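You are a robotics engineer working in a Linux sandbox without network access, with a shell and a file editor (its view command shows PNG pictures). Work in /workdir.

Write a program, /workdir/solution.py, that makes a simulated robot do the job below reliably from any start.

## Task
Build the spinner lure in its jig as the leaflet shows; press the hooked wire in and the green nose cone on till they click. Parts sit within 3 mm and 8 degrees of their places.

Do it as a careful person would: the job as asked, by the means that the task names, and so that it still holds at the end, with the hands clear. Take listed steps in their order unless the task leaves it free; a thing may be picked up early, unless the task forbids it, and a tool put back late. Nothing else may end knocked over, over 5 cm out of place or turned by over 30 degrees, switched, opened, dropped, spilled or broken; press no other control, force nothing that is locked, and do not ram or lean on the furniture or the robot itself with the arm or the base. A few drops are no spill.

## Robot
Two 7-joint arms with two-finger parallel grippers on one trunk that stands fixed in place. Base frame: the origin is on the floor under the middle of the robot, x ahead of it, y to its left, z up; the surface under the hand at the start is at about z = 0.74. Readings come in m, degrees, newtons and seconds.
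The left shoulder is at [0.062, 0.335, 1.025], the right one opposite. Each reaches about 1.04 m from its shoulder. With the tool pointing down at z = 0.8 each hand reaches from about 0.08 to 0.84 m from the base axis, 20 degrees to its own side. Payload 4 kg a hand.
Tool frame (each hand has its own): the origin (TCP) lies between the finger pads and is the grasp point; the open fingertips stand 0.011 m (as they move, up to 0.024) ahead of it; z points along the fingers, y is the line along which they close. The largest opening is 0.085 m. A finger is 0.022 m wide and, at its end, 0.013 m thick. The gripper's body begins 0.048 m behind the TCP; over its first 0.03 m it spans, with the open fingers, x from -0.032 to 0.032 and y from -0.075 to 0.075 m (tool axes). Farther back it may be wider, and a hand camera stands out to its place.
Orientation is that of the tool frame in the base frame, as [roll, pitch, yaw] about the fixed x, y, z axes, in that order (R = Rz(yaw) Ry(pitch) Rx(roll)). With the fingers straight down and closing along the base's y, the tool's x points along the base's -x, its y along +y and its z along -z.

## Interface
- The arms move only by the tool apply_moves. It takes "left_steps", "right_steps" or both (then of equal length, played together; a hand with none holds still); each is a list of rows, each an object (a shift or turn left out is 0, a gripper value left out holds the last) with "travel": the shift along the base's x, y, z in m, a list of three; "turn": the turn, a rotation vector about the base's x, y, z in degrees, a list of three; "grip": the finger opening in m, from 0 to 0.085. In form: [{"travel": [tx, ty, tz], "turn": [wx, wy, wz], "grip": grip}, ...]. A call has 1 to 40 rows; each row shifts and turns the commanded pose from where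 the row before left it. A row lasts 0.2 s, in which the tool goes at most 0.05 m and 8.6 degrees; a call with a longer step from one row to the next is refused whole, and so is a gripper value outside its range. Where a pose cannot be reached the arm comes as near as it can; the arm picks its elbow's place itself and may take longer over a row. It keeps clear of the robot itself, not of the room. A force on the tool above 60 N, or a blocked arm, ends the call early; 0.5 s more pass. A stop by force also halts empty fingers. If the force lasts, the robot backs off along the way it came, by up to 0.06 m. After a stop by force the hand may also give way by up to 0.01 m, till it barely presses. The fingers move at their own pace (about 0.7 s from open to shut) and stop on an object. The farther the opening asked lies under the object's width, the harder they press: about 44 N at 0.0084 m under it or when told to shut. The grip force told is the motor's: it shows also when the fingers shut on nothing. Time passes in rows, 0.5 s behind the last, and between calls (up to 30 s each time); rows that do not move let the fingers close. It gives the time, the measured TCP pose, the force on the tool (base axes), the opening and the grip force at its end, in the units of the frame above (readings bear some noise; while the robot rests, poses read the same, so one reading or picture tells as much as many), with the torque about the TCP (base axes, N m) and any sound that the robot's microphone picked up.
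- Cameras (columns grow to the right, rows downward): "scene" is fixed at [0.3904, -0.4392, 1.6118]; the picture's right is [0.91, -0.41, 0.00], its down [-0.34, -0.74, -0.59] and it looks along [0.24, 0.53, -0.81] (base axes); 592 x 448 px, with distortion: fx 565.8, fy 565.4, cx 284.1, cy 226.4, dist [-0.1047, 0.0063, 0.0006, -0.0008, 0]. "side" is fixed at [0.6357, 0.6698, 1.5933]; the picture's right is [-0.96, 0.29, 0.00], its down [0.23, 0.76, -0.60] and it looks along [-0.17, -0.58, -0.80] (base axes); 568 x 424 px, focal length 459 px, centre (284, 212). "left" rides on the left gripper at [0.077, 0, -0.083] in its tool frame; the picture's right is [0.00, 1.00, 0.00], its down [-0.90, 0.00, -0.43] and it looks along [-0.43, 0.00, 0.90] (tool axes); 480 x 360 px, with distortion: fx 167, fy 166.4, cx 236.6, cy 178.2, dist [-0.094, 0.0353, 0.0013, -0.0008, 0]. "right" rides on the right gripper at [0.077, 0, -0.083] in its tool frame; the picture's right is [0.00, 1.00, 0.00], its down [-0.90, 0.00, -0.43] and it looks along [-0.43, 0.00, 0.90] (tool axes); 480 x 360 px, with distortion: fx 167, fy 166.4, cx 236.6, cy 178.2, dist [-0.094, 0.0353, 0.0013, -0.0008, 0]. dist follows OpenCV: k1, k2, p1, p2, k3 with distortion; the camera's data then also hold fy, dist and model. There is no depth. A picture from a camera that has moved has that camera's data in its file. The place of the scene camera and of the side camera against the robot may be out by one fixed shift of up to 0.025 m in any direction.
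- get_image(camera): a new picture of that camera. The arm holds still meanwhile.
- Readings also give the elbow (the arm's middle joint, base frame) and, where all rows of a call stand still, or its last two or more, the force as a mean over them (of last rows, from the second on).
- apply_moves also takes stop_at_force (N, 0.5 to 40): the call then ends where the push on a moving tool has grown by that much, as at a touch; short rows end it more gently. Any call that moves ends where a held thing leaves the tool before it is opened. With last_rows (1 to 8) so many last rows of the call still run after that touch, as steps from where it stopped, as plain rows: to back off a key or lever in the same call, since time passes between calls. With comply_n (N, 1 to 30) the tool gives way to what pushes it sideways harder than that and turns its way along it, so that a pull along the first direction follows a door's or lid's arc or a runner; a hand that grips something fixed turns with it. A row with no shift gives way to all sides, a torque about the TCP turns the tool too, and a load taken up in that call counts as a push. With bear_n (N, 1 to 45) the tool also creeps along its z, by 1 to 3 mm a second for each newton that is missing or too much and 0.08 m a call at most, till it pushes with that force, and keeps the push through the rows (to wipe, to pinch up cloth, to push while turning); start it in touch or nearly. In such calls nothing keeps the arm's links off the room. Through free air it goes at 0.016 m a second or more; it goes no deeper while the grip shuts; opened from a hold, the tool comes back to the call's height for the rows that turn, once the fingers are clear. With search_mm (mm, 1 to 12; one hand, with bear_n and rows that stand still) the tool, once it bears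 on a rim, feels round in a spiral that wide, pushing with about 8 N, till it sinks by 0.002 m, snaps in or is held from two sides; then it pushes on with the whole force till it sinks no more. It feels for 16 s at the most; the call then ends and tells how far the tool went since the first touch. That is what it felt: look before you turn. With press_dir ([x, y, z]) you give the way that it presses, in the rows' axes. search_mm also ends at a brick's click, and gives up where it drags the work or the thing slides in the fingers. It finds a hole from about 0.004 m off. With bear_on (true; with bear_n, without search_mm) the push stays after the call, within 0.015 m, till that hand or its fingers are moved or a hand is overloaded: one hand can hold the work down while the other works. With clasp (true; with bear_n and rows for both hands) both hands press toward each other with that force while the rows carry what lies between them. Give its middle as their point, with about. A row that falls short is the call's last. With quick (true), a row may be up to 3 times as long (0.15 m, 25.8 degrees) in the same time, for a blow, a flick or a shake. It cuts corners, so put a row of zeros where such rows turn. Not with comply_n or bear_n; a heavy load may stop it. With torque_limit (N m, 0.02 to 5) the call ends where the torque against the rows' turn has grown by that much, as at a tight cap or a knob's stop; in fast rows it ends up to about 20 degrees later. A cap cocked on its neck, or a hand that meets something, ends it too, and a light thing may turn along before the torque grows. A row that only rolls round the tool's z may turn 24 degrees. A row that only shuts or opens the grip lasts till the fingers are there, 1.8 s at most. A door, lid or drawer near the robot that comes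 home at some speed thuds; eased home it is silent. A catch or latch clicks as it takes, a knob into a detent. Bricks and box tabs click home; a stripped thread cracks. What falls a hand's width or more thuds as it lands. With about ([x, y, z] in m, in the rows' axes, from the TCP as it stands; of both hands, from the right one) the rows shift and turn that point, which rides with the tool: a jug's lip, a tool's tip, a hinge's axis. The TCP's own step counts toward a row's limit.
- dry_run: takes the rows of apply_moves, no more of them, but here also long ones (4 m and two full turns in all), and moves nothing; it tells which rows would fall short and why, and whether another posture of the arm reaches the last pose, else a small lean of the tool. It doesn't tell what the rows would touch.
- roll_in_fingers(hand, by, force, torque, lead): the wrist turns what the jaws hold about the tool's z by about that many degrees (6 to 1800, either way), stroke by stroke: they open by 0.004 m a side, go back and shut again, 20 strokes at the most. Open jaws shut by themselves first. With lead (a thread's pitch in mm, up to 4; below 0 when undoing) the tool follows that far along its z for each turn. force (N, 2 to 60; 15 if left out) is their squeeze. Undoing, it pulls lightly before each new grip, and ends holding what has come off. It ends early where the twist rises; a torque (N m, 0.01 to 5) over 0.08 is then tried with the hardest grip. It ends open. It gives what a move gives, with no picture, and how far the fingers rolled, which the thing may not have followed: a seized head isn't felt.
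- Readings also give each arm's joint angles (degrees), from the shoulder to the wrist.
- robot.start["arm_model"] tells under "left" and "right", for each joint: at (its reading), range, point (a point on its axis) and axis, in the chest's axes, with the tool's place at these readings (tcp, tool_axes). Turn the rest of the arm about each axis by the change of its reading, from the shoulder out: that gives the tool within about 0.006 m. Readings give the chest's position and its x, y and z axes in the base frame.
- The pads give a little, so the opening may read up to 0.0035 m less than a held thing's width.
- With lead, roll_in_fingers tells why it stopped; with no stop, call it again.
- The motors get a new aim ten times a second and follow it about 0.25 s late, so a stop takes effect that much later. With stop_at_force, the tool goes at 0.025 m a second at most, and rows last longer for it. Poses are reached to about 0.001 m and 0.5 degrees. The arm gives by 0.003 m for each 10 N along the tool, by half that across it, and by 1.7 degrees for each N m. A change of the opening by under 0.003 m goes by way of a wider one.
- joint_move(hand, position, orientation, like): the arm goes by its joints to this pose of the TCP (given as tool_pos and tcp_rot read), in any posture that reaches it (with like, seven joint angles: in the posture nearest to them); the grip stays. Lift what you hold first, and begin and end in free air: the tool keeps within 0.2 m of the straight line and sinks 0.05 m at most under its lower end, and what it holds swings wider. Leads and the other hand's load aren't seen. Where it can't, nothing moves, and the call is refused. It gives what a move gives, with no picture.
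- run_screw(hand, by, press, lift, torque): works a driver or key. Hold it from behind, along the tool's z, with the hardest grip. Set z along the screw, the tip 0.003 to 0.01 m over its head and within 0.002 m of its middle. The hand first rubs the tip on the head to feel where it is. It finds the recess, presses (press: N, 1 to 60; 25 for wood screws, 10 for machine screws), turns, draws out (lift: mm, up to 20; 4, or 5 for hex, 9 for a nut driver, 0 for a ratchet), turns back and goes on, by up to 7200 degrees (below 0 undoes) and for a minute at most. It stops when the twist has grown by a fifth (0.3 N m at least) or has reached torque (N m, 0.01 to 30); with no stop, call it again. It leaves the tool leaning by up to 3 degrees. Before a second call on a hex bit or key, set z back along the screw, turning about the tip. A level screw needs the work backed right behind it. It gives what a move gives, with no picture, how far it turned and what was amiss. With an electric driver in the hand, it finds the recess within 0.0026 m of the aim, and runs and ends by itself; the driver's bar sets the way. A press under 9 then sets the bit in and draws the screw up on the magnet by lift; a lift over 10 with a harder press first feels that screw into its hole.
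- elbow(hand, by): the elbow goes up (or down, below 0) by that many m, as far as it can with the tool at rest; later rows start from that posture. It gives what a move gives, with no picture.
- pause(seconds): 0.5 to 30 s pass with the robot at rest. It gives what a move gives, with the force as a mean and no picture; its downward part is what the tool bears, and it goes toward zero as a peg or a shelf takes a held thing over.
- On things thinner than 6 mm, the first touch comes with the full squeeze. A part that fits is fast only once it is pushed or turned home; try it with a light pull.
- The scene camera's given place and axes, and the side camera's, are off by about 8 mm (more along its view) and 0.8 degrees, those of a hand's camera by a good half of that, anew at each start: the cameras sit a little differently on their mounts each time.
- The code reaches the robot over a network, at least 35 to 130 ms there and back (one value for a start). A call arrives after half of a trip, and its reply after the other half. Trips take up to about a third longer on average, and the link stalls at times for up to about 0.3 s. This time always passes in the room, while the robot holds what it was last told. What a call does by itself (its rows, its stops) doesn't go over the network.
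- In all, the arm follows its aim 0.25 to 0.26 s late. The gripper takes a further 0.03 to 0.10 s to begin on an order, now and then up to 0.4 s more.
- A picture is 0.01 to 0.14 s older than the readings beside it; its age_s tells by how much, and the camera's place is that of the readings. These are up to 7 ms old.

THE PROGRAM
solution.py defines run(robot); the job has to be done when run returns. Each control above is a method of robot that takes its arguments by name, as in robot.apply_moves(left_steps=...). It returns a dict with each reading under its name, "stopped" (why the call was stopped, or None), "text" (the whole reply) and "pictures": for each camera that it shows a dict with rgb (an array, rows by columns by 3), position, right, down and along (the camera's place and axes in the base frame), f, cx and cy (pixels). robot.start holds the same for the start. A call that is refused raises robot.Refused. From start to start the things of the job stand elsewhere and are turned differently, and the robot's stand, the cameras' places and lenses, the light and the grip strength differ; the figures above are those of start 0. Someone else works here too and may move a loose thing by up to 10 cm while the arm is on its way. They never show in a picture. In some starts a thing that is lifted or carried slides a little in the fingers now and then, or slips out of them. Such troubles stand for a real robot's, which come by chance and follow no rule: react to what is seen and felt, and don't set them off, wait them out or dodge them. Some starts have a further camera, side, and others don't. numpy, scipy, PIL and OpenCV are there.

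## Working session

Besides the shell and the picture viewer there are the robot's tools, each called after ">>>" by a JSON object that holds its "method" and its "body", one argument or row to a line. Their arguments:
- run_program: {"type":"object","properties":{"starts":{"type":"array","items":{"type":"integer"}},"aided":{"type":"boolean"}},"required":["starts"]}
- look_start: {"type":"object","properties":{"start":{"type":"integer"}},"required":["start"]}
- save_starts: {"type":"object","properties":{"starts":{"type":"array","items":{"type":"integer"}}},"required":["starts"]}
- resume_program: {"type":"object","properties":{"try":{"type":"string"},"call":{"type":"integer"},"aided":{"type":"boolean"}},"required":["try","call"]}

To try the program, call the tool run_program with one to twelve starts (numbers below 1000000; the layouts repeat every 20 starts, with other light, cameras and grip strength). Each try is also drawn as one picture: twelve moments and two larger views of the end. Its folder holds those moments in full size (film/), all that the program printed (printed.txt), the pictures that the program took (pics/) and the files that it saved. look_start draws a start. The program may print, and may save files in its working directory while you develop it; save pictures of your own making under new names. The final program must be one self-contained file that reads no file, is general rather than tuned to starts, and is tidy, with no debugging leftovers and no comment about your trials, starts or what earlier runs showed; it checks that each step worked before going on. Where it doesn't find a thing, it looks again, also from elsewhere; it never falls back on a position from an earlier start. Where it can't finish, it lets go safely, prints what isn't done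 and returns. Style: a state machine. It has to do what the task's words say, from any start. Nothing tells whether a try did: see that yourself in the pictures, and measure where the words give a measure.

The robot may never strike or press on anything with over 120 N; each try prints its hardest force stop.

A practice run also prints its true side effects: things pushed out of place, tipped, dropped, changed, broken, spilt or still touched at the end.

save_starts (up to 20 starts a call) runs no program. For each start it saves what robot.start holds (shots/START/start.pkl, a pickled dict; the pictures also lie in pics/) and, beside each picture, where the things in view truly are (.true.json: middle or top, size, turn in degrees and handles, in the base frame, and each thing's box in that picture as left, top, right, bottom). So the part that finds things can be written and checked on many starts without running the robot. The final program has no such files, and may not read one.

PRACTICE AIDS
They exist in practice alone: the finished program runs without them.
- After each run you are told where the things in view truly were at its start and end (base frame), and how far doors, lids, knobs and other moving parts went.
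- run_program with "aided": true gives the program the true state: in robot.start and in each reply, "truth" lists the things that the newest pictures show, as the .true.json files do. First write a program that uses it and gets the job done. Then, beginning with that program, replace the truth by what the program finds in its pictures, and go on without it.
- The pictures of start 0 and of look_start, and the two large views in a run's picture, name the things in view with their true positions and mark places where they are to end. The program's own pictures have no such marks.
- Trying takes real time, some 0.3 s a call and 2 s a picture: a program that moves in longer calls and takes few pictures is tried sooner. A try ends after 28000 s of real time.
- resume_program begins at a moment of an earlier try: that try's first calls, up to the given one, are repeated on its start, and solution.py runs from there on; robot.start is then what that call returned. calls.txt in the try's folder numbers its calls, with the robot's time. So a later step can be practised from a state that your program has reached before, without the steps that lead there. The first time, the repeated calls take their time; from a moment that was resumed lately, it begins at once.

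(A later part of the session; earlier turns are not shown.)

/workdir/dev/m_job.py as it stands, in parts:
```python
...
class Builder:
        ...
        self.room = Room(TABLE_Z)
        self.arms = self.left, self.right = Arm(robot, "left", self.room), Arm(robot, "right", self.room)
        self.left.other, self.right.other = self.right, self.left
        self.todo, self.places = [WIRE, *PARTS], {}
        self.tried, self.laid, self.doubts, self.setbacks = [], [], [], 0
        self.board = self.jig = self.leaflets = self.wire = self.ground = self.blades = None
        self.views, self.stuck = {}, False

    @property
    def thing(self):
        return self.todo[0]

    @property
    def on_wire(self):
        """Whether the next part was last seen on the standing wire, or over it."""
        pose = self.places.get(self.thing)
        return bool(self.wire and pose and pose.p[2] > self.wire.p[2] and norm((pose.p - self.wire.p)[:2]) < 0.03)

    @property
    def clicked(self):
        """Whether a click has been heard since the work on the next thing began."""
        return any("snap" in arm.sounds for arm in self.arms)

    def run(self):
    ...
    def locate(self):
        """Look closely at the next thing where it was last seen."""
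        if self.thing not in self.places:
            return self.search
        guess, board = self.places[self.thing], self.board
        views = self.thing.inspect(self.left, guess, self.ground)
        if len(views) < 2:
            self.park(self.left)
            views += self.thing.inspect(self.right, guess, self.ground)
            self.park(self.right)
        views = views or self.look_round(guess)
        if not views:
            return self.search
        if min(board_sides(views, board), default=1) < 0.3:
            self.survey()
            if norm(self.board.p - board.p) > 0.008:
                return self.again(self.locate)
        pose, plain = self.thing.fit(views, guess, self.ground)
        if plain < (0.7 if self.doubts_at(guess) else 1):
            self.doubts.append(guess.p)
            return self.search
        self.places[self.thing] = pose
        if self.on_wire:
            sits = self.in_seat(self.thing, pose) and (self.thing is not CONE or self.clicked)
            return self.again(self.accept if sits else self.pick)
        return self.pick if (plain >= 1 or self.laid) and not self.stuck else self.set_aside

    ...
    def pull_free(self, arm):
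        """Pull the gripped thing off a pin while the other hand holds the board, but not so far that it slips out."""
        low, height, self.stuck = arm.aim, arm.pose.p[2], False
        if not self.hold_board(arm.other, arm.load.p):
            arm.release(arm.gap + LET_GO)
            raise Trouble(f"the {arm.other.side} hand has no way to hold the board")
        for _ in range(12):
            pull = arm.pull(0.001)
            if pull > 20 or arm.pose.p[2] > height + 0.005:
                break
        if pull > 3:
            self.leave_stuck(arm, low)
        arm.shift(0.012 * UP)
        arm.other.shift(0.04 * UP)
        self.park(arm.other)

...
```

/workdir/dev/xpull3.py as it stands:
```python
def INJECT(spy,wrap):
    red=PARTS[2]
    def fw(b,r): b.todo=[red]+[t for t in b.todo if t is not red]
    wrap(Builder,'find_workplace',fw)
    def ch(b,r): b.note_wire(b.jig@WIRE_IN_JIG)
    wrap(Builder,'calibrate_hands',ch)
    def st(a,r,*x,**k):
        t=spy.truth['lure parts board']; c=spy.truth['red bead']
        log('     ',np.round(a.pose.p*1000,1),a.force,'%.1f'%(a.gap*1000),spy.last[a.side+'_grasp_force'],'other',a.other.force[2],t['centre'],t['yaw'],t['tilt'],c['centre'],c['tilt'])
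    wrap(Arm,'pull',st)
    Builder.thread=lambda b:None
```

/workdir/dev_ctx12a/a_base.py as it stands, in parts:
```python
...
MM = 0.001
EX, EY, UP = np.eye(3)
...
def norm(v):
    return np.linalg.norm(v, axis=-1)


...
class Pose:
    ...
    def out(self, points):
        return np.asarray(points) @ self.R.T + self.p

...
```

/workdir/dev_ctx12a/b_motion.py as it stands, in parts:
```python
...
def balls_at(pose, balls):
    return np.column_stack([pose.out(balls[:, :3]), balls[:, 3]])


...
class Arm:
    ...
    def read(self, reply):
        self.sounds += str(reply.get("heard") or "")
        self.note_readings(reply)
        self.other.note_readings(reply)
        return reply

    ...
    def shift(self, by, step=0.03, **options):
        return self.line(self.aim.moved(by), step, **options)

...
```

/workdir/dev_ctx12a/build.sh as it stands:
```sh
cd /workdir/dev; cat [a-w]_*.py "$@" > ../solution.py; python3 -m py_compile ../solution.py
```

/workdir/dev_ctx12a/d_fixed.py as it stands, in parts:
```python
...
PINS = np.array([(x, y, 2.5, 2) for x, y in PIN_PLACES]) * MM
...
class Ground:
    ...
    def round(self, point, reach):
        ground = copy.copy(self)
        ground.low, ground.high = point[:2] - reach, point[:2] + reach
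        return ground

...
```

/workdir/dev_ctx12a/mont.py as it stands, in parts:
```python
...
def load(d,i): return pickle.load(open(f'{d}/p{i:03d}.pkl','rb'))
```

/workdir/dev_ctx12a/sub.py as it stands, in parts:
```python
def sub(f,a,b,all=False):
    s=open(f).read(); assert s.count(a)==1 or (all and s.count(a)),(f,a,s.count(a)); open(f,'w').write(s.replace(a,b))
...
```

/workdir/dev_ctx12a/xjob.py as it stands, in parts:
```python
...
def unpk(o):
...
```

>>> {"method": "run_program", "body": {
  "starts": [11,31,51,71,111,131,191,231],
  "aided": true
}}

```text
start 11: the program ran to its end; ended at 277 s after 145 calls; force stops 0; side effects: lure red is still touched; picture: runs/052_start11/film.png
truly, at the start (base frame, m): lure skirt middle [0.593, 0.202, 0.753], turned -178.0 degrees; brass lure body middle [0.28, 0.266, 0.754], turned 154.0 degrees; red bead middle [0.351, 0.178, 0.757], turned 11.0 degrees; lure propeller middle [0.52, 0.124, 0.756], turned 168.0 degrees; yellow bead middle [0.522, -0.028, 0.748], turned 69.0 degrees; hooked wire middle [0.408, -0.016, 0.748], turned 111.0 degrees; nose cone middle [0.391, 0.055, 0.763], turned 36.0 degrees; lure jig middle [0.41, -0.215, 0.766], turned -90.0 degrees; lure parts board middle [0.42, 0.145, 0.761], turned -90.0 degrees; lure leaflet middle [0.758, 0.029, 0.873], turned -79.0 degrees; red beaded hook middle [0.509, -0.512, 0.756], turned -76.0 degrees; blue beaded hook middle [0.412, -0.526, 0.756], turned -96.0 degrees; yellow beaded hook middle [0.327, -0.508, 0.756], turned -82.0 degrees
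truly, at the end (base frame, m): lure skirt middle [0.593, 0.202, 0.753], turned -178.0 degrees; brass lure body middle [0.28, 0.266, 0.754], turned 154.0 degrees; red bead middle [0.448, 0.191, 0.817], turned -144.0 degrees; lure propeller middle [0.524, 0.142, 0.756], turned 173.0 degrees; yellow bead middle [0.522, -0.028, 0.748], turned 69.0 degrees; hooked wire middle [0.409, -0.016, 0.746], turned 110.0 degrees; nose cone middle [0.403, 0.06, 0.763], turned 42.0 degrees; lure parts board middle [0.422, 0.152, 0.761], turned -84.0 degrees; blue beaded hook middle [0.412, -0.526, 0.756], turned -96.0 degrees; yellow beaded hook middle [0.327, -0.508, 0.756], turned -82.0 degrees; red beaded hook middle [0.509, -0.512, 0.756], turned -76.0 degrees; yellow rig braid middle [0.341, -0.613, 0.75]; blue rig braid middle [0.421, -0.628, 0.75]; rig parts board middle [0.42, -0.625, 0.747], turned -90.0 degrees; red rig braid middle [0.508, -0.619, 0.75]; yellow lead weight middle [0.346, -0.697, 0.757], turned -104.0 degrees
Setback: the red bead sticks where it lies.
Setback: the red bead has left the left hand.

start 31: the program ran to its end; ended at 198 s after 103 calls; force stops 0; side effects: lure red is still touched; picture: runs/052_start31/film.png
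truly, at the start (base frame, m): lure skirt middle [0.593, 0.201, 0.753], turned -179.0 degrees; brass lure body middle [0.28, 0.266, 0.754], turned 154.0 degrees; red bead middle [0.351, 0.178, 0.757], turned 11.0 degrees; lure propeller middle [0.52, 0.124, 0.756], turned 168.0 degrees; yellow bead middle [0.522, -0.028, 0.748], turned 69.0 degrees; hooked wire middle [0.408, -0.016, 0.748], turned 111.0 degrees; nose cone middle [0.391, 0.055, 0.763], turned 36.0 degrees; lure jig middle [0.41, -0.215, 0.766], turned -90.0 degrees; lure parts board middle [0.42, 0.145, 0.761], turned -90.0 degrees; lure leaflet middle [0.758, 0.029, 0.873], turned -79.0 degrees; red beaded hook middle [0.509, -0.512, 0.756], turned -76.0 degrees; blue beaded hook middle [0.412, -0.526, 0.756], turned -96.0 degrees
truly, at the end (base frame, m): lure skirt middle [0.593, 0.201, 0.753], turned -179.0 degrees; brass lure body middle [0.28, 0.266, 0.754], turned 154.0 degrees; red bead middle [0.42, 0.16, 0.816], turned 36.0 degrees; lure propeller middle [0.524, 0.144, 0.756], turned 174.0 degrees; yellow bead middle [0.522, -0.028, 0.748], turned 69.0 degrees; hooked wire middle [0.409, -0.015, 0.746], turned 110.0 degrees; nose cone middle [0.405, 0.061, 0.763], turned 42.0 degrees; lure parts board middle [0.423, 0.154, 0.761], turned -83.0 degrees; blue beaded hook middle [0.412, -0.526, 0.756], turned -96.0 degrees; yellow beaded hook middle [0.327, -0.508, 0.756], turned -82.0 degrees; red beaded hook middle [0.509, -0.512, 0.756], turned -76.0 degrees; yellow rig braid middle [0.34, -0.613, 0.75]; blue rig braid middle [0.42, -0.628, 0.75]; rig parts board middle [0.42, -0.625, 0.747], turned -90.0 degrees; red rig braid middle [0.508, -0.619, 0.75]; yellow lead weight middle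 [0.346, -0.697, 0.757], turned -104.0 degrees
Setback: the red bead sticks where it lies.

start 51: the program ran to its end; ended at 197 s after 100 calls; force stops 0; side effects: lure red is still touched; picture: runs/052_start51/film.png
truly, at the start (base frame, m): lure skirt middle [0.593, 0.202, 0.753], turned -178.0 degrees; brass lure body middle [0.28, 0.266, 0.754], turned 154.0 degrees; red bead middle [0.351, 0.178, 0.757], turned 11.0 degrees; lure propeller middle [0.52, 0.124, 0.756], turned 168.0 degrees; yellow bead middle [0.522, -0.028, 0.748], turned 69.0 degrees; hooked wire middle [0.408, -0.016, 0.748], turned 111.0 degrees; nose cone middle [0.391, 0.055, 0.763], turned 36.0 degrees; lure jig middle [0.41, -0.215, 0.766], turned -90.0 degrees; lure parts board middle [0.42, 0.145, 0.761], turned -90.0 degrees; red beaded hook middle [0.509, -0.512, 0.756], turned -76.0 degrees; lure leaflet middle [0.758, 0.029, 0.873], turned -79.0 degrees; blue beaded hook middle [0.412, -0.526, 0.756], turned -96.0 degrees; yellow beaded hook middle [0.327, -0.508, 0.756], turned -82.0 degrees
truly, at the end (base frame, m): lure skirt middle [0.593, 0.202, 0.753], turned -178.0 degrees; brass lure body middle [0.28, 0.266, 0.754], turned 154.0 degrees; red bead middle [0.42, 0.161, 0.816], turned 45.0 degrees; lure propeller middle [0.524, 0.145, 0.756], turned 175.0 degrees; yellow bead middle [0.522, -0.028, 0.748], turned 69.0 degrees; hooked wire middle [0.409, -0.016, 0.746], turned 110.0 degrees; nose cone middle [0.407, 0.062, 0.763], turned 42.0 degrees; lure parts board middle [0.423, 0.154, 0.761], turned -83.0 degrees; blue beaded hook middle [0.412, -0.526, 0.756], turned -96.0 degrees; yellow beaded hook middle [0.327, -0.508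, 0.756], turned -82.0 degrees; red beaded hook middle [0.509, -0.512, 0.756], turned -76.0 degrees; yellow rig braid middle [0.341, -0.613, 0.75]; blue rig braid middle [0.421, -0.628, 0.75]; rig parts board middle [0.42, -0.625, 0.747], turned -90.0 degrees; red rig braid middle [0.508, -0.619, 0.75]; yellow lead weight middle [0.346, -0.697, 0.757], turned -104.0 degrees
Setback: the red bead sticks where it lies.

start 71: the program ran to its end; ended at 199 s after 102 calls; force stops 0; side effects: lure red is still touched; picture: runs/052_start71/film.png
truly, at the start (base frame, m): lure skirt middle [0.593, 0.201, 0.753], turned -179.0 degrees; brass lure body middle [0.28, 0.266, 0.754], turned 154.0 degrees; red bead middle [0.351, 0.178, 0.757], turned 11.0 degrees; lure propeller middle [0.52, 0.124, 0.756], turned 168.0 degrees; yellow bead middle [0.522, -0.028, 0.748], turned 69.0 degrees; hooked wire middle [0.408, -0.016, 0.748], turned 111.0 degrees; nose cone middle [0.391, 0.055, 0.763], turned 36.0 degrees; lure jig middle [0.41, -0.215, 0.766], turned -90.0 degrees; lure parts board middle [0.42, 0.145, 0.761], turned -90.0 degrees; lure leaflet middle [0.758, 0.029, 0.873], turned -79.0 degrees
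truly, at the end (base frame, m): lure skirt middle [0.593, 0.201, 0.753], turned -179.0 degrees; brass lure body middle [0.28, 0.266, 0.754], turned 154.0 degrees; red bead middle [0.419, 0.161, 0.816], turned 37.0 degrees; lure propeller middle [0.524, 0.145, 0.756], turned 174.0 degrees; yellow bead middle [0.522, -0.028, 0.748], turned 69.0 degrees; hooked wire middle [0.409, -0.016, 0.746], turned 110.0 degrees; nose cone middle [0.405, 0.062, 0.763], turned 42.0 degrees; lure parts board middle [0.423, 0.154, 0.761], turned -83.0 degrees; blue beaded hook middle [0.412, -0.526, 0.756], turned -96.0 degrees; yellow beaded hook middle [0.327, -0.508, 0.756], turned -82.0 degrees; red beaded hook middle [0.509, -0.512, 0.756], turned -76.0 degrees; yellow rig braid middle [0.34, -0.613, 0.75]; blue rig braid middle [0.42, -0.628, 0.75]; rig parts board middle [0.42, -0.625, 0.747], turned -90.0 degrees; red rig braid middle [0.508, -0.619, 0.75]; yellow lead weight middle [0.346, -0.697, 0.757], turned -104.0 degrees
Setback: the red bead sticks where it lies.

start 111: the program ran to its end; ended at 197 s after 100 calls; force stops 0; side effects: lure red is still touched; picture: runs/052_start111/film.png
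truly, at the start (base frame, m): lure skirt middle [0.593, 0.202, 0.753], turned -178.0 degrees; brass lure body middle [0.28, 0.266, 0.754], turned 154.0 degrees; red bead middle [0.351, 0.178, 0.757], turned 11.0 degrees; lure propeller middle [0.52, 0.124, 0.756], turned 168.0 degrees; yellow bead middle [0.522, -0.028, 0.748], turned 69.0 degrees; hooked wire middle [0.408, -0.016, 0.748], turned 111.0 degrees; nose cone middle [0.391, 0.055, 0.763], turned 36.0 degrees; lure jig middle [0.41, -0.215, 0.766], turned -90.0 degrees; lure leaflet middle [0.758, 0.029, 0.873], turned -79.0 degrees; lure parts board middle [0.42, 0.145, 0.761], turned -90.0 degrees
truly, at the end (base frame, m): lure skirt middle [0.593, 0.202, 0.753], turned -178.0 degrees; brass lure body middle [0.28, 0.266, 0.754], turned 154.0 degrees; red bead middle [0.42, 0.16, 0.818], turned 37.0 degrees; lure propeller middle [0.524, 0.145, 0.756], turned 174.0 degrees; yellow bead middle [0.522, -0.028, 0.748], turned 69.0 degrees; hooked wire middle [0.41, -0.016, 0.746], turned 110.0 degrees; nose cone middle [0.404, 0.061, 0.763], turned 42.0 degrees; lure parts board middle [0.422, 0.154, 0.761], turned -83.0 degrees; blue beaded hook middle [0.412, -0.526, 0.756], turned -96.0 degrees; yellow beaded hook middle [0.327, -0.508, 0.756], turned -82.0 degrees; red beaded hook middle [0.509, -0.512, 0.756], turned -76.0 degrees; yellow rig braid middle [0.341, -0.613, 0.75]; rig parts board middle [0.42, -0.625, 0.747], turned -90.0 degrees; red rig braid middle [0.508, -0.619, 0.75]; yellow lead weight middle [0.346, -0.697, 0.757], turned -104.0 degrees; lure jig middle [0.41, -0.215, 0.766], turned -90.0 degrees
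Setback: the red bead sticks where it lies.

start 131: the program ran to its end; ended at 200 s after 107 calls; force stops 0; side effects: lure red is still touched; picture: runs/052_start131/film.png
truly, at the start (base frame, m): lure skirt middle [0.593, 0.202, 0.753], turned -178.0 degrees; brass lure body middle [0.28, 0.266, 0.754], turned 154.0 degrees; red bead middle [0.351, 0.178, 0.757], turned 11.0 degrees; lure propeller middle [0.52, 0.124, 0.756], turned 168.0 degrees; yellow bead middle [0.522, -0.028, 0.748], turned 69.0 degrees; hooked wire middle [0.408, -0.016, 0.748], turned 111.0 degrees; nose cone middle [0.391, 0.055, 0.763], turned 36.0 degrees; lure jig middle [0.41, -0.215, 0.766], turned -90.0 degrees; lure leaflet middle [0.758, 0.029, 0.873], turned -79.0 degrees; lure parts board middle [0.42, 0.145, 0.761], turned -90.0 degrees
truly, at the end (base frame, m): lure skirt middle [0.593, 0.202, 0.753], turned -178.0 degrees; brass lure body middle [0.28, 0.266, 0.754], turned 154.0 degrees; red bead middle [0.419, 0.161, 0.817], turned 35.0 degrees; lure propeller middle [0.52, 0.129, 0.756], turned 169.0 degrees; yellow bead middle [0.522, -0.028, 0.748], turned 69.0 degrees; hooked wire middle [0.409, -0.016, 0.747], turned 110.0 degrees; nose cone middle [0.393, 0.057, 0.763], turned 37.0 degrees; lure parts board middle [0.419, 0.148, 0.761], turned -89.0 degrees; blue beaded hook middle [0.412, -0.526, 0.756], turned -96.0 degrees; yellow beaded hook middle [0.327, -0.508, 0.756], turned -82.0 degrees; red beaded hook middle [0.509, -0.512, 0.756], turned -76.0 degrees; yellow rig braid middle [0.341, -0.613, 0.75]; blue rig braid middle [0.421, -0.628, 0.75]; rig parts board middle [0.42, -0.625, 0.747], turned -90.0 degrees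; red rig braid middle [0.508, -0.619, 0.75]; yellow lead weight middle [0.346, -0.697, 0.757], turned -104.0 degrees
Setback: the red bead sticks where it lies.

start 191: the program ran to its end; ended at 254 s after 124 calls; force stops 0; side effects: lure red is still touched; picture: runs/052_start191/film.png
truly, at the start (base frame, m): lure skirt middle [0.593, 0.202, 0.753], turned -178.0 degrees; brass lure body middle [0.28, 0.266, 0.754], turned 154.0 degrees; red bead middle [0.351, 0.178, 0.757], turned 11.0 degrees; lure propeller middle [0.52, 0.124, 0.756], turned 168.0 degrees; yellow bead middle [0.522, -0.028, 0.748], turned 69.0 degrees; hooked wire middle [0.408, -0.016, 0.748], turned 111.0 degrees; nose cone middle [0.391, 0.055, 0.763], turned 36.0 degrees; lure jig middle [0.41, -0.215, 0.766], turned -90.0 degrees; lure parts board middle [0.42, 0.145, 0.761], turned -90.0 degrees; lure leaflet middle [0.758, 0.029, 0.873], turned -79.0 degrees
truly, at the end (base frame, m): lure skirt middle [0.593, 0.202, 0.753], turned -178.0 degrees; brass lure body middle [0.28, 0.266, 0.754], turned 154.0 degrees; red bead middle [0.448, 0.208, 0.817], turned -106.0 degrees; lure propeller middle [0.527, 0.155, 0.756], turned 174.0 degrees; yellow bead middle [0.522, -0.028, 0.748], turned 69.0 degrees; hooked wire middle [0.409, -0.014, 0.743], turned 111.0 degrees; nose cone middle [0.415, 0.074, 0.763], turned 39.0 degrees; lure parts board middle [0.427, 0.165, 0.761], turned -84.0 degrees; blue beaded hook middle [0.412, -0.526, 0.756], turned -96.0 degrees; yellow beaded hook middle [0.327, -0.508, 0.756], turned -82.0 degrees; red beaded hook middle [0.509, -0.512, 0.756], turned -76.0 degrees; yellow rig braid middle [0.341, -0.613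, 0.75]; rig parts board middle [0.42, -0.625, 0.747], turned -90.0 degrees; red rig braid middle [0.508, -0.619, 0.75]; yellow lead weight middle [0.346, -0.697, 0.757], turned -104.0 degrees; lure leaflet middle [0.758, 0.029, 0.873], turned -79.0 degrees
Setback: the red bead sticks where it lies.

start 231: the program ran to its end; ended at 200 s after 107 calls; force stops 0; side effects: lure red is still touched; picture: runs/052_start231/film.png
truly, at the start (base frame, m): lure skirt middle [0.593, 0.202, 0.753], turned -178.0 degrees; brass lure body middle [0.28, 0.266, 0.754], turned 154.0 degrees; red bead middle [0.351, 0.178, 0.757], turned 11.0 degrees; lure propeller middle [0.52, 0.124, 0.756], turned 168.0 degrees; yellow bead middle [0.522, -0.028, 0.748], turned 69.0 degrees; hooked wire middle [0.408, -0.016, 0.748], turned 111.0 degrees; nose cone middle [0.391, 0.055, 0.763], turned 36.0 degrees; lure jig middle [0.41, -0.215, 0.766], turned -90.0 degrees; lure parts board middle [0.42, 0.145, 0.761], turned -90.0 degrees; lure leaflet middle [0.758, 0.029, 0.873], turned -79.0 degrees; red beaded hook middle [0.509, -0.512, 0.756], turned -76.0 degrees; blue beaded hook middle [0.412, -0.526, 0.756], turned -96.0 degrees
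truly, at the end (base frame, m): lure skirt middle [0.593, 0.202, 0.753], turned -178.0 degrees; brass lure body middle [0.28, 0.266, 0.754], turned 154.0 degrees; red bead middle [0.42, 0.16, 0.817], turned 36.0 degrees; lure propeller middle [0.524, 0.137, 0.756], turned 172.0 degrees; yellow bead middle [0.522, -0.028, 0.748], turned 69.0 degrees; hooked wire middle [0.41, -0.016, 0.747], turned 109.0 degrees; nose cone middle [0.401, 0.059, 0.763], turned 40.0 degrees; lure parts board middle [0.423, 0.151, 0.761], turned -86.0 degrees; blue beaded hook middle [0.412, -0.526, 0.756], turned -96.0 degrees; yellow beaded hook middle [0.327, -0.508, 0.756], turned -82.0 degrees; red beaded hook middle [0.509, -0.512, 0.756], turned -76.0 degrees; yellow rig braid middle [0.341, -0.613, 0.75]; blue rig braid middle [0.421, -0.628, 0.75]; rig parts board middle [0.42, -0.625, 0.747], turned -90.0 degrees; red rig braid middle [0.508, -0.619, 0.75]; yellow lead weight middle [0.346, -0.697, 0.757], turned -104.0 degrees
Setback: the red bead sticks where it lies.
```

```bash
cd /workdir/runs; for d in 052_start*; do echo == $d; sed -n '/^locate/,$p' $d/log.txt | grep -v "^  pull" | cut -c1-170; done
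```

```text
== 052_start11
locate:red bead c25 p12 t48 cpu11
  at [-0.2  0.3 -0.5] tilt 0/4 pick
pick:red bead c30 p14 t68 cpu12
  grasp l cost 0.0 open 34/18 head -120 tilt 38 [-7.1 -0.  19.7]
  gap 17.6 [ 0.8 -0.4  0.4]
      [353.6 183.5 782. ] [-0.3 -1.  -2.6] 17.1 38.3 other -0.1 [0.422, 0.15, 0.764] -86.0 2 [0.351, 0.178, 0.762] 5
  !! the red bead sticks where it lies
recover:red bead c46 p15 t94 cpu13
locate:red bead c49 p15 t101 cpu13
  at [ 0.  -0.4  0.5] tilt 0/0 set_aside
set_aside:red bead c55 p17 t115 cpu13
  grasp l cost 0.0 open 34/18 head -60 tilt 0 [-5.7  0.  18.2]
  gap 18.0 [0.2 0.4 0.7]
  gap 0.2 [0.  0.  0.1]
      [353.3 169.2 775.7] [ 0.3 -0.8 -0.2] 18.0 37.7 other 22.4 [0.422, 0.152, 0.761] -84.0 0 [0.351, 0.173, 0.758] 0
      [353.8 169.5 777.4] [-0.2  0.   0. ] 18.0 37.9 other 22.0 [0.422, 0.152, 0.761] -84.0 0 [0.351, 0.174, 0.76] 0
      [353.5 169.3 777.6] [ 0.   0.2 -0.6] 18.0 37.9 other 21.9 [0.422, 0.152, 0.761] -84.0 0 [0.351, 0.174, 0.76] 0
      [353.1 169.3 778.7] [-0.2 -1.1 -0.2] 18.0 37.6 other 23.2 [0.422, 0.152, 0.761] -84.0 0 [0.351, 0.174, 0.761] 0
      [353.4 169.8 780. ] [0.4 0.4 0.1] 18.0 37.7 other 22.9 [0.422, 0.152, 0.761] -84.0 0 [0.351, 0.174, 0.762] 0
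    r stop  short 12.6 F [-0.7  0.5 -0.8] load None 
  freed [ 0.   1.  -0.4] 0.018 {'name': 'lure parts board', 'centre': [0.422, 0.152, 0.761], 'size': [0.32, 0.22, 0.043], 'yaw': -84.0, 'tilt': 0, 'foot_top_z': [0.74, 0.
  laid [-0.9 -0.4  1.6] tilt 0/0 lean 0
locate:red bead c86 p18 t181 cpu21
  at [-0.4 -0.7  0.5] tilt 0/0 pick
pick:red bead c92 p20 t188 cpu22
  grasp l cost 0.0 open 34/18 head -120 tilt 38 [-7.1  0.  19.7]
  gap 18.0 [-0.1  0.2  0.5]
      [422.8 164.6 782.5] [ 0.6 -0.7 -0.6] 18.0 37.6 other -0.6 [0.422, 0.152, 0.761] -84.0 0 [0.42, 0.16, 0.762] 0
      [422.7 165.3 788. ] [-0.5  0.1  0. ] 18.0 37.5 other -0.1 [0.422, 0.152, 0.761] -84.0 0 [0.42, 0.16, 0.768] 0
  !! the red bead has left the left hand
recover:red bead c106 p21 t209 cpu22
locate:red bead c108 p21 t214 cpu22
  at [-29.8 -31.8  59.5] tilt 0/180 search
search:red bead c113 p23 t224 cpu23
  places(3) red  [-0.2  0.   0.5] tilt 0/180
locate:red bead c120 p26 t240 cpu24
  at [-0.2  0.2  0.5] tilt 0/180 pick
pick:red bead c130 p28 t252 cpu24
  grasp l cost 0.0 open 34/18 head -105 tilt 38 [-7.1  0.  19.7]
  gap 17.5 [-0.9  0.2  0.3]
      [450.3 197.6 781.9] [-1.   1.2  0.4] 17.5 38.0 other -0.2 [0.422, 0.152, 0.761] -84.0 0 [0.448, 0.19, 0.762] 180
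      [450.1 197.5 788.1] [0.3 0.3 0.3] 17.5 37.7 other -0.7 [0.422, 0.152, 0.761] -84.0 0 [0.448, 0.19, 0.769] 180
END t277 calls 145 pics 29 {'get_image': (29, 43), 'joint_move': (51, 171), 'apply_moves': (65, 150)}
== 052_start111
locate:red bead c25 p12 t46 cpu12
  at [-0.7  0.6 -0.5] tilt 0/4 pick
pick:red bead c30 p14 t66 cpu12
  grasp l cost 0.0 open 34/18 head -120 tilt 38 [-7.1 -0.  19.7]
  gap 17.4 [ 0.8 -0.8  1.6]
      [353.6 183.6 781.1] [-0.7 -0.3 -3.5] 17.1 39.5 other 0.4 [0.421, 0.151, 0.765] -86.0 2 [0.35, 0.179, 0.762] 6
  !! the red bead sticks where it lies
recover:red bead c45 p15 t90 cpu13
locate:red bead c48 p15 t97 cpu13
  at [-0.1 -0.1  0.5] tilt 0/0 set_aside
set_aside:red bead c53 p17 t108 cpu14
  grasp l cost 0.0 open 34/18 head -45 tilt 0 [-5.7  0.  18.2]
  gap 17.7 [-1.   0.6  0.5]
  gap 0.2 [-0.3  0.4  0.4]
      [356.1 164.8 775.6] [-0.3 -0.3 -0.2] 17.7 39.6 other 21.5 [0.422, 0.154, 0.761] -83.0 0 [0.351, 0.17, 0.757] 1
      [355.5 164.7 777.6] [-0.5 -0.3  0.1] 17.7 40.3 other 21.5 [0.422, 0.154, 0.761] -83.0 0 [0.351, 0.169, 0.759] 1
      [356.  164.8 778.7] [ 0.5  0.1 -0.4] 17.7 39.5 other 22.4 [0.422, 0.154, 0.761] -83.0 0 [0.351, 0.17, 0.76] 1
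      [355.7 164.8 780.3] [-0.6 -0.2 -0.7] 17.7 39.9 other 22.2 [0.422, 0.154, 0.761] -83.0 0 [0.351, 0.169, 0.761] 1
      [356.  163.6 781.3] [ 0.2  0.8 -0.5] 17.7 39.9 other 22.8 [0.422, 0.154, 0.761] -83.0 0 [0.351, 0.169, 0.762] 1
  freed [-0.4 -0.4  0.2] 0.0177 {'name': 'lure parts board', 'centre': [0.422, 0.154, 0.761], 'size': [0.32, 0.22, 0.043], 'yaw': -83.0, 'tilt': 0, 'foot_top_z': [0.74, 0
  laid [0.  0.2 1.8] tilt 0/0 lean 0
locate:red bead c83 p18 t169 cpu22
  at [-0.  -0.1  0.5] tilt 0/0 pick
pick:red bead c89 p20 t178 cpu23
  grasp l cost 0.0 open 34/18 head -115 tilt 38 [-7.1 -0.  19.7]
  gap 18.1 [-0.8 -0.5  0.2]
      [422.8 166.1 782.1] [ 0.1 -0.6 -1. ] 18.1 39.4 other 0.5 [0.422, 0.154, 0.761] -83.0 0 [0.42, 0.159, 0.763] 1
      [422.4 166.7 788. ] [-0.4 -0.3 -0.2] 18.1 40.6 other -0.2 [0.422, 0.154, 0.761] -83.0 0 [0.419, 0.16, 0.769] 1
END t197 calls 100 pics 21 {'get_image': (21, 30), 'joint_move': (32, 112), 'apply_moves': (47, 118)}
== 052_start131
locate:red bead c25 p12 t44 cpu11
  at [ 0.3  0.3 -0.5] tilt 0/4 pick
pick:red bead c30 p14 t62 cpu12
  grasp l cost 0.2 open 34/18 head -120 tilt 38 [-7.1 -0.  19.7]
  gap 17.2 [0.4 0.3 0.5]
      [353.9 184.  781.3] [-0.4 -1.2 -3.1] 17.1 22.1 other 0.5 [0.42, 0.146, 0.764] -89.0 1 [0.351, 0.179, 0.762] 9
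  !! the red bead sticks where it lies
recover:red bead c46 p15 t87 cpu13
locate:red bead c49 p15 t94 cpu13
  at [-0.3 -0.   0.5] tilt 0/0 set_aside
set_aside:red bead c55 p17 t107 cpu13
  grasp l cost 0.0 open 34/18 head -45 tilt 0 [-5.7  0.  18.2]
  gap 17.1 [-0.6  0.1  1. ]
  gap 0.2 [-0.2  0.5  0.6]
      [357.8 174.4 775.2] [ 0.1 -0.4  1. ] 17.1 21.8 other 22.4 [0.419, 0.148, 0.761] -89.0 0 [0.354, 0.178, 0.758] 0
      [358.6 174.3 776.4] [-0.5  0.3 -0.4] 17.1 21.4 other 22.7 [0.419, 0.148, 0.761] -89.0 0 [0.355, 0.178, 0.759] 0
      [358.4 174.  777.7] [ 0.   0.2 -0.8] 17.1 21.7 other 21.6 [0.419, 0.148, 0.761] -89.0 0 [0.355, 0.177, 0.76] 0
      [358.2 175.  778.1] [ 0.7 -0.2 -0.8] 17.1 22.3 other 22.5 [0.419, 0.148, 0.761] -89.0 0 [0.355, 0.178, 0.76] 0
      [357.7 174.8 779. ] [-0.1 -0.2 -0.3] 17.1 21.7 other 22.2 [0.419, 0.148, 0.761] -89.0 0 [0.354, 0.178, 0.761] 0
      [358.3 174.9 780.2] [ 0.2  0.7 -0.8] 17.1 21.4 other 22.2 [0.419, 0.148, 0.761] -89.0 0 [0.355, 0.178, 0.763] 0
    r stop  short 12.8 F [-0.2  0.5 -0.5] load None 
  freed [0.  0.1 0.2] 0.0171 {'name': 'lure parts board', 'centre': [0.419, 0.148, 0.761], 'size': [0.32, 0.22, 0.043], 'yaw': -89.0, 'tilt': 0, 'foot_top_z': [0.74, 0.78
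  laid [-0.9 -0.4  1.5] tilt 0/0 lean 0
locate:red bead c87 p18 t171 cpu21
  at [-0.3 -0.2  0.5] tilt 0/0 pick
pick:red bead c93 p20 t180 cpu22
  grasp l cost 0.0 open 34/18 head -115 tilt 38 [-7.1 -0.  19.7]
  gap 17.9 [ 0.1 -0.8 -0.4]
      [422.2 166.5 782.2] [-0.4 -0.3  0.9] 17.9 22.1 other -0.5 [0.419, 0.148, 0.761] -89.0 0 [0.419, 0.161, 0.763] 0
      [421.9 166.4 787.7] [ 0.7 -0.7  0.4] 17.9 22.0 other -0.6 [0.419, 0.148, 0.761] -89.0 0 [0.419, 0.161, 0.769] 0
END t200 calls 107 pics 21 {'get_image': (21, 29), 'joint_move': (33, 114), 'apply_moves': (53, 126)}
== 052_start191
locate:red bead c28 p12 t57 cpu11
  at [ 0.1  0.4 -0.5] tilt 0/5 pick
pick:red bead c33 p14 t76 cpu12
  grasp l cost 0.1 open 34/18 head -120 tilt 38 [-7.1 -0.  19.7]
  gap 17.4 [0.  1.2 0.9]
      [352.6 184.8 781. ] [ 0.1  0.2 -1.8] 16.9 28.0 other -0.8 [0.421, 0.151, 0.764] -86.0 1 [0.35, 0.179, 0.762] 10
      [353.7 183.6 786.4] [ 0.1 -0.4 -3.7] 16.9 28.5 other 0.3 [0.425, 0.156, 0.765] -82.0 2 [0.352, 0.181, 0.764] 26
  !! the red bead sticks where it lies
recover:red bead c49 p15 t103 cpu12
locate:red bead c52 p15 t110 cpu12
  places(5) red  [0.  0.3 1.4] tilt 0/180 | hook [-1.3  4.9  5.6] dir 2.7 tilt -6.7 roll -9 | oran [ 0.1 -0.7 -0.4] tilt 0/0 | bras [-0.8  1.  -0.5] tilt 0/0 | prop [-0.7
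  at [0.  0.3 1.4] tilt 0/180 locate
locate:red bead c68 p22 t138 cpu22
  at [ 0.2 -0.1  0.5] tilt 0/180 set_aside
set_aside:red bead c73 p24 t155 cpu23
  grasp l cost 0.0 open 34/18 head -15 tilt 0 [-5.7 -0.  18.2]
  gap 17.0 [ 0.2  0.2 -0.9]
  gap 0.0 [0.2 0.  0.3]
      [384.9 205.7 776.4] [0.9 0.  0.4] 17.0 28.6 other 21.2 [0.427, 0.165, 0.761] -84.0 0 [0.38, 0.207, 0.758] 179
      [384.9 205.5 777.1] [0.2 0.6 1.1] 17.0 28.7 other 20.8 [0.427, 0.165, 0.761] -84.0 0 [0.38, 0.207, 0.759] 179
      [385.6 205.  778.3] [0.9 0.  0. ] 17.0 29.2 other 21.9 [0.427, 0.165, 0.761] -84.0 0 [0.38, 0.206, 0.76] 179
      [385.4 204.9 779.3] [-0.2  0.1  0.5] 17.0 29.3 other 21.1 [0.427, 0.165, 0.761] -84.0 0 [0.38, 0.206, 0.761] 179
      [386.  204.6 780.4] [ 1.2 -0.4 -0.7] 17.0 28.7 other 21.0 [0.427, 0.165, 0.761] -84.0 0 [0.381, 0.206, 0.762] 179
    r stop  short 12.0 F [-0.7  0.  -0.7] load None 
  freed [ 1.1  0.2 -0.2] 0.017 {'name': 'lure parts board', 'centre': [0.427, 0.165, 0.761], 'size': [0.32, 0.22, 0.043], 'yaw': -84.0, 'tilt': 0, 'foot_top_z': [0.74, 0.
  laid [ 0.2 -0.   0.8] tilt 0/180 lean 0
locate:red bead c104 p25 t220 cpu30
  at [-0.1  0.3  0.5] tilt 0/180 pick
pick:red bead c110 p27 t227 cpu31
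  grasp l cost 0.0 open 34/18 head -105 tilt 38 [-7.1  0.  19.7]
  gap 18.0 [ 0.6 -0.2  0.3]
      [449.8 214.4 782. ] [-0.3 -0.8 -0.9] 18.0 28.9 other 0.1 [0.427, 0.165, 0.761] -84.0 0 [0.448, 0.208, 0.762] 180
      [449.  214.7 788.3] [-0.2 -0.5  0.4] 18.0 29.0 other -0.2 [0.427, 0.165, 0.761] -84.0 0 [0.447, 0.208, 0.769] 180
END t254 calls 124 pics 28 {'get_image': (28, 40), 'joint_move': (45, 166), 'apply_moves': (51, 117)}
== 052_start231
locate:red bead c26 p12 t46 cpu12
  at [-0.1  0.2 -0.5] tilt 0/4 pick
pick:red bead c31 p14 t65 cpu13
  grasp l cost 0.0 open 34/18 head -120 tilt 38 [-7.1 -0.  19.7]
  gap 17.6 [0.  0.1 0.7]
      [353.9 183.4 781.5] [-0.6 -1.1 -2.3] 17.3 37.6 other -0.9 [0.421, 0.149, 0.764] -87.0 2 [0.351, 0.178, 0.762] 5
  !! the red bead sticks where it lies
recover:red bead c46 p15 t90 cpu13
locate:red bead c49 p15 t97 cpu14
  at [-0.6 -0.   0.5] tilt 0/0 set_aside
set_aside:red bead c55 p17 t109 cpu14
  grasp l cost 0.0 open 34/18 head -60 tilt 0 [-5.7  0.  18.2]
  gap 17.9 [-0.5  0.   0.3]
  gap 0.0 [-0.1  0.4 -0.5]
      [354.5 168.3 776.3] [ 0.   0.1 -0.6] 17.5 37.8 other 21.1 [0.423, 0.151, 0.761] -86.0 0 [0.352, 0.174, 0.758] 0
      [354.5 168.4 776.4] [ 0.   0.4 -0.3] 17.5 37.9 other 20.3 [0.423, 0.151, 0.761] -86.0 0 [0.352, 0.174, 0.758] 0
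      [355.4 168.  777.9] [ 0.   0.  -0.2] 17.5 37.8 other 20.1 [0.423, 0.151, 0.761] -86.0 0 [0.352, 0.173, 0.759] 0
      [355.1 167.9 779.2] [-0.2  0.3 -0.4] 17.5 38.0 other 21.2 [0.423, 0.151, 0.761] -86.0 0 [0.352, 0.173, 0.76] 0
      [355.7 168.4 780.3] [ 0.3  0.3 -0.6] 17.5 38.0 other 21.1 [0.423, 0.151, 0.761] -86.0 0 [0.353, 0.173, 0.762] 0
    r stop  short 13.3 F [ 0.3 -0.3  0. ] load None 
  freed [-0.5  0.2  0.7] 0.0175 {'name': 'lure parts board', 'centre': [0.423, 0.151, 0.761], 'size': [0.32, 0.22, 0.043], 'yaw': -86.0, 'tilt': 0, 'foot_top_z': [0.74, 0
  laid [-0.2  0.   1.9] tilt 0/0 lean 0
locate:red bead c86 p18 t169 cpu22
  at [-0.5 -0.1  0.5] tilt 0/0 pick
pick:red bead c93 p20 t179 cpu23
  grasp l cost 0.0 open 34/18 head -120 tilt 38 [-7.1 -0.  19.7]
  gap 17.7 [0.5 0.1 0.1]
      [422.3 165.3 782.6] [ 0.5 -0.1 -0.2] 17.7 38.1 other 0.3 [0.423, 0.151, 0.761] -86.0 0 [0.419, 0.16, 0.762] 0
      [422.1 165.2 788.7] [ 0.7  0.3 -0.9] 17.7 37.9 other -0.1 [0.423, 0.151, 0.761] -86.0 0 [0.419, 0.16, 0.768] 0
END t200 calls 107 pics 21 {'get_image': (21, 29), 'joint_move': (36, 119), 'apply_moves': (50, 119)}
== 052_start31
locate:red bead c25 p12 t47 cpu11
  at [-0.1  0.4 -0.5] tilt 0/4 pick
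pick:red bead c30 p14 t64 cpu12
  grasp l cost 0.0 open 34/18 head -120 tilt 38 [-7.1 -0.  19.7]
  gap 17.8 [0.6 0.7 0.6]
      [353.1 183.7 782.2] [-0.6 -1.1 -2.4] 17.4 37.7 other 0.4 [0.422, 0.152, 0.765] -85.0 2 [0.35, 0.179, 0.762] 6
  !! the red bead sticks where it lies
recover:red bead c46 p15 t89 cpu12
locate:red bead c49 p15 t96 cpu12
  at [-0.7 -0.3  0.5] tilt 0/0 set_aside
set_aside:red bead c55 p17 t110 cpu13
  grasp l cost 0.0 open 34/18 head -60 tilt 0 [-5.7  0.  18.2]
  gap 17.6 [-0.2 -0.3  0.8]
  gap 0.0 [0.5 0.1 0.5]
      [354.  168.9 775.7] [ 0.5 -0.7  0.5] 17.6 37.8 other 21.6 [0.423, 0.154, 0.761] -83.0 0 [0.351, 0.174, 0.758] 0
      [353.4 168.6 777.1] [-0.1  0.9  0.2] 17.6 38.1 other 22.7 [0.423, 0.154, 0.761] -83.0 0 [0.351, 0.174, 0.759] 0
      [353.4 168.6 777.1] [0.  0.  0.3] 17.6 37.6 other 22.6 [0.423, 0.154, 0.761] -83.0 0 [0.351, 0.174, 0.759] 0
      [354.5 168.3 778.7] [-0.3 -0.8  0.3] 17.6 37.7 other 21.4 [0.423, 0.154, 0.761] -83.0 0 [0.352, 0.173, 0.761] 0
      [353.4 168.9 779.8] [-0.5  0.  -0.5] 17.6 37.7 other 21.0 [0.423, 0.154, 0.761] -83.0 0 [0.351, 0.174, 0.762] 0
    r stop  short 14.1 F [-0.3 -0.3  0.2] load None 
  freed [-0.9  0.5 -1.2] 0.0176 {'name': 'lure parts board', 'centre': [0.423, 0.154, 0.761], 'size': [0.32, 0.22, 0.043], 'yaw': -83.0, 'tilt': 0, 'foot_top_z': [0.74, 0
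  laid [0.  0.1 1.7] tilt 0/0 lean 0
locate:red bead c83 p18 t170 cpu20
  at [-0.1 -0.6  0.5] tilt 0/0 pick
pick:red bead c89 p20 t177 cpu21
  grasp l cost 0.0 open 34/18 head -120 tilt 38 [-7.1  0.  19.7]
  gap 17.6 [-0.2  0.1  0. ]
      [423.5 165.7 781.8] [ 0.3  0.  -0.1] 17.6 37.6 other -0.3 [0.423, 0.154, 0.761] -83.0 0 [0.42, 0.16, 0.762] 1
      [423.9 165.7 788.2] [-0.3  1.   0.4] 17.6 38.2 other -0.4 [0.423, 0.154, 0.761] -83.0 0 [0.421, 0.16, 0.769] 1
END t198 calls 103 pics 21 {'get_image': (21, 31), 'joint_move': (34, 115), 'apply_moves': (48, 119)}
== 052_start51
locate:red bead c25 p12 t45 cpu11
  at [-0.1  0.6 -0.5] tilt 0/4 pick
pick:red bead c30 p14 t64 cpu12
  grasp l cost 0.0 open 34/18 head -120 tilt 38 [-7.1 -0.  19.7]
  gap 17.3 [1.7 0.9 1.5]
      [354.1 184.6 781.6] [-0.8 -1.  -2.3] 17.0 28.8 other -0.3 [0.422, 0.152, 0.764] -85.0 1 [0.351, 0.178, 0.761] 5
  !! the red bead sticks where it lies
recover:red bead c43 p15 t86 cpu12
locate:red bead c46 p15 t93 cpu12
  at [-0.9  0.3  0.5] tilt 0/0 set_aside
set_aside:red bead c52 p17 t106 cpu13
  grasp l cost 0.0 open 34/18 head -45 tilt 0 [-5.7  0.  18.2]
  gap 17.5 [ 0.2  0.3 -0.2]
  gap 0.0 [-0.4 -0.6  0.8]
      [355.  165.7 775.7] [ 0.2 -0.6  0.6] 17.5 27.5 other 21.5 [0.423, 0.154, 0.761] -83.0 0 [0.351, 0.17, 0.758] 1
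      [354.8 165.6 776.9] [-0.5  0.2  1. ] 17.5 27.5 other 21.6 [0.423, 0.154, 0.761] -83.0 0 [0.35, 0.17, 0.759] 1
      [355.3 165.8 777. ] [-0.5 -0.1  0.2] 17.5 28.2 other 20.8 [0.423, 0.154, 0.761] -83.0 0 [0.351, 0.17, 0.759] 1
      [355.1 165.7 778.1] [-0.1  0.3 -0.7] 17.5 27.0 other 21.6 [0.423, 0.154, 0.761] -83.0 0 [0.351, 0.17, 0.76] 1
      [354.7 165.4 779.5] [ 0.2 -0.9  0.4] 17.5 27.3 other 21.3 [0.423, 0.154, 0.761] -83.0 0 [0.35, 0.17, 0.762] 1
    r stop  short 12.6 F [-0.3 -0.4 -0.7] load None 
  freed [-0.2  0.3  0. ] 0.0175 {'name': 'lure parts board', 'centre': [0.423, 0.154, 0.761], 'size': [0.32, 0.22, 0.043], 'yaw': -83.0, 'tilt': 0, 'foot_top_z': [0.74, 0
  laid [-0.2  0.2  1.3] tilt 0/0 lean 0
locate:red bead c81 p18 t168 cpu21
  at [0.1 0.2 0.5] tilt 0/0 pick
pick:red bead c86 p20 t176 cpu22
  grasp l cost 0.0 open 34/18 head -115 tilt 38 [-7.1 -0.  19.7]
  gap 17.6 [-0.7 -0.4 -0.1]
      [422.2 166.4 781.8] [-0.8  0.   0.1] 17.6 28.0 other -0.4 [0.423, 0.154, 0.761] -83.0 0 [0.42, 0.16, 0.762] 0
      [422.4 166.2 787.9] [-0.2 -0.5 -1.2] 17.6 27.7 other 0.1 [0.423, 0.154, 0.761] -83.0 0 [0.42, 0.16, 0.768] 0
END t197 calls 100 pics 21 {'get_image': (21, 31), 'joint_move': (32, 115), 'apply_moves': (47, 113)}
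== 052_start71
locate:red bead c25 p12 t47 cpu11
  at [ 0.1 -0.  -0.5] tilt 0/4 pick
pick:red bead c30 p14 t65 cpu12
  grasp l cost 0.1 open 34/18 head -120 tilt 38 [-7.1 -0.  19.7]
  gap 17.4 [0.9 0.  1.4]
      [353.1 183.3 781.5] [-0.9  0.2 -2.2] 17.2 30.5 other -0.5 [0.421, 0.151, 0.764] -86.0 1 [0.35, 0.178, 0.761] 5
  !! the red bead sticks where it lies
recover:red bead c45 p15 t88 cpu13
locate:red bead c48 p15 t95 cpu13
  at [ 0.2 -0.1  0.5] tilt 0/0 set_aside
set_aside:red bead c54 p17 t110 cpu14
  grasp l cost 0.0 open 34/18 head -60 tilt 0 [-5.7  0.  18.2]
  gap 17.6 [0.1 0.2 0.1]
  gap 0.0 [-0.7 -0.2 -0.3]
      [354.7 167.4 775.5] [ 0.6  0.1 -0.7] 17.6 31.2 other 21.3 [0.423, 0.154, 0.761] -83.0 0 [0.352, 0.173, 0.758] 0
      [355.1 168.  776.7] [-1.  -0.1  0.6] 17.6 30.5 other 22.8 [0.423, 0.154, 0.761] -83.0 0 [0.352, 0.173, 0.759] 0
      [354.7 167.9 778. ] [-0.4 -0.4 -0.6] 17.6 30.5 other 22.6 [0.423, 0.154, 0.761] -83.0 0 [0.352, 0.173, 0.76] 0
      [354.7 167.9 778.1] [ 0.1 -0.7  1.1] 17.6 31.1 other 21.6 [0.423, 0.154, 0.761] -83.0 0 [0.352, 0.173, 0.76] 0
      [355.5 167.4 779.7] [ 0.9 -1.1  0.4] 17.6 31.4 other 21.6 [0.423, 0.154, 0.761] -83.0 0 [0.352, 0.173, 0.762] 0
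    r stop  short 14.0 F [-0.7  0.   0.3] load None 
  freed [ 0.9  0.2 -1. ] 0.0176 {'name': 'lure parts board', 'centre': [0.423, 0.154, 0.761], 'size': [0.32, 0.22, 0.043], 'yaw': -83.0, 'tilt': 0, 'foot_top_z': [0.74, 0
  laid [-0.3 -0.8  1.9] tilt 0/0 lean 0
locate:red bead c85 p18 t173 cpu21
  at [-0.2 -0.3  0.5] tilt 0/0 pick
pick:red bead c91 p20 t181 cpu22
  grasp l cost 0.0 open 34/18 head -120 tilt 38 [-7.1 -0.  19.7]
  gap 17.5 [-0.6  0.6 -0.4]
      [422.2 166.5 782.3] [-0.1  0.7  0.5] 17.5 30.8 other -0.9 [0.423, 0.154, 0.761] -83.0 0 [0.419, 0.161, 0.762] 0
      [422.2 166.4 788.1] [-0.9 -0.1  0. ] 17.5 30.5 other 0.7 [0.423, 0.154, 0.761] -83.0 0 [0.419, 0.161, 0.768] 0
END t199 calls 102 pics 21 {'get_image': (21, 32), 'joint_move': (33, 115), 'apply_moves': (48, 118)}
```

```bash
cd /workdir/dev; cat > /tmp/t.py <<'EOF'
exec(open('/workdir/dev/off.py').read())
import collections
res=collections.defaultdict(list)
for d in sorted(glob.glob('/workdir/runs/0[345]*_start*')):
    n=int(d.split('start')[-1])
    for f in sorted(glob.glob(d+'/s0*.pkl')):
        S=pickle.load(open(f,'rb'))
        if S['state'] not in('pick','set_aside'): continue
        B=unpk(S['b']); t=B['todo'][0]
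        if t not in B['places']: continue
        balls=balls_at(B['places'][t],t.balls); pins=B['board'].out(PINS[:,:3]*[1,1,0]+[0,0,.004])
        m=(norm(pins[:,None]-balls[:,:3])-balls[:,3]).min()*1000
        if m<3: res[(n%20,t.name)].append(round(m,1))
for k in sorted(res): print(k,res[k])
EOF
python3 /tmp/t.py
```

```text
(0, 'hooked wire') [np.float64(2.7)]
(2, 'hooked wire') [np.float64(2.6), np.float64(2.3), np.float64(2.4), np.float64(1.8)]
(11, 'red bead') [np.float64(-2.1), np.float64(-1.1), np.float64(-1.1), np.float64(-0.0), np.float64(-1.1), np.float64(-1.1), np.float64(-2.3), np.float64(-1.2), np.float64(-1.3), np.float64(-1.2), np.float64(0.8), np.float64(-0.8), np.float64(-1.3), np.float64(3.0), np.float64(-1.4), np.float64(-1.5), np.float64(-1.2)]
(16, 'hooked wire') [np.float64(1.8)]
(18, 'red bead') [np.float64(0.6)]
```

```bash
cd /workdir/dev; python3 - <<'EOF'
exec(open('/workdir/dev/sub.py').read())
f='m_job.py'
sub(f,'''    @property
    def clicked(self):''','''    @property
    def on_pin(self):
        """Whether the next thing was last seen to overlap the top of one of the board's pins."""
        balls, tops = balls_at(self.places[self.thing], self.thing.balls), self.board.out(PINS[:, :3] + 1.5 * MM * UP)
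        return bool(np.any(norm(tops[:, None] - balls[:, :3]) < balls[:, 3]))

    @property
    def clicked(self):''')
sub(f,"""        return self.pick if (plain >= 1""","""        self.stuck |= self.on_pin
        return self.pick if (plain >= 1""")
sub(f,"arm.other.shift(0.04 * UP)","arm.other.shift(0.05 * UP)")
EOF
sh build.sh xdev.py xjob.py xpull3.py; awk 'length>120' [a-w]_*.py
```

```text
(no output)
```

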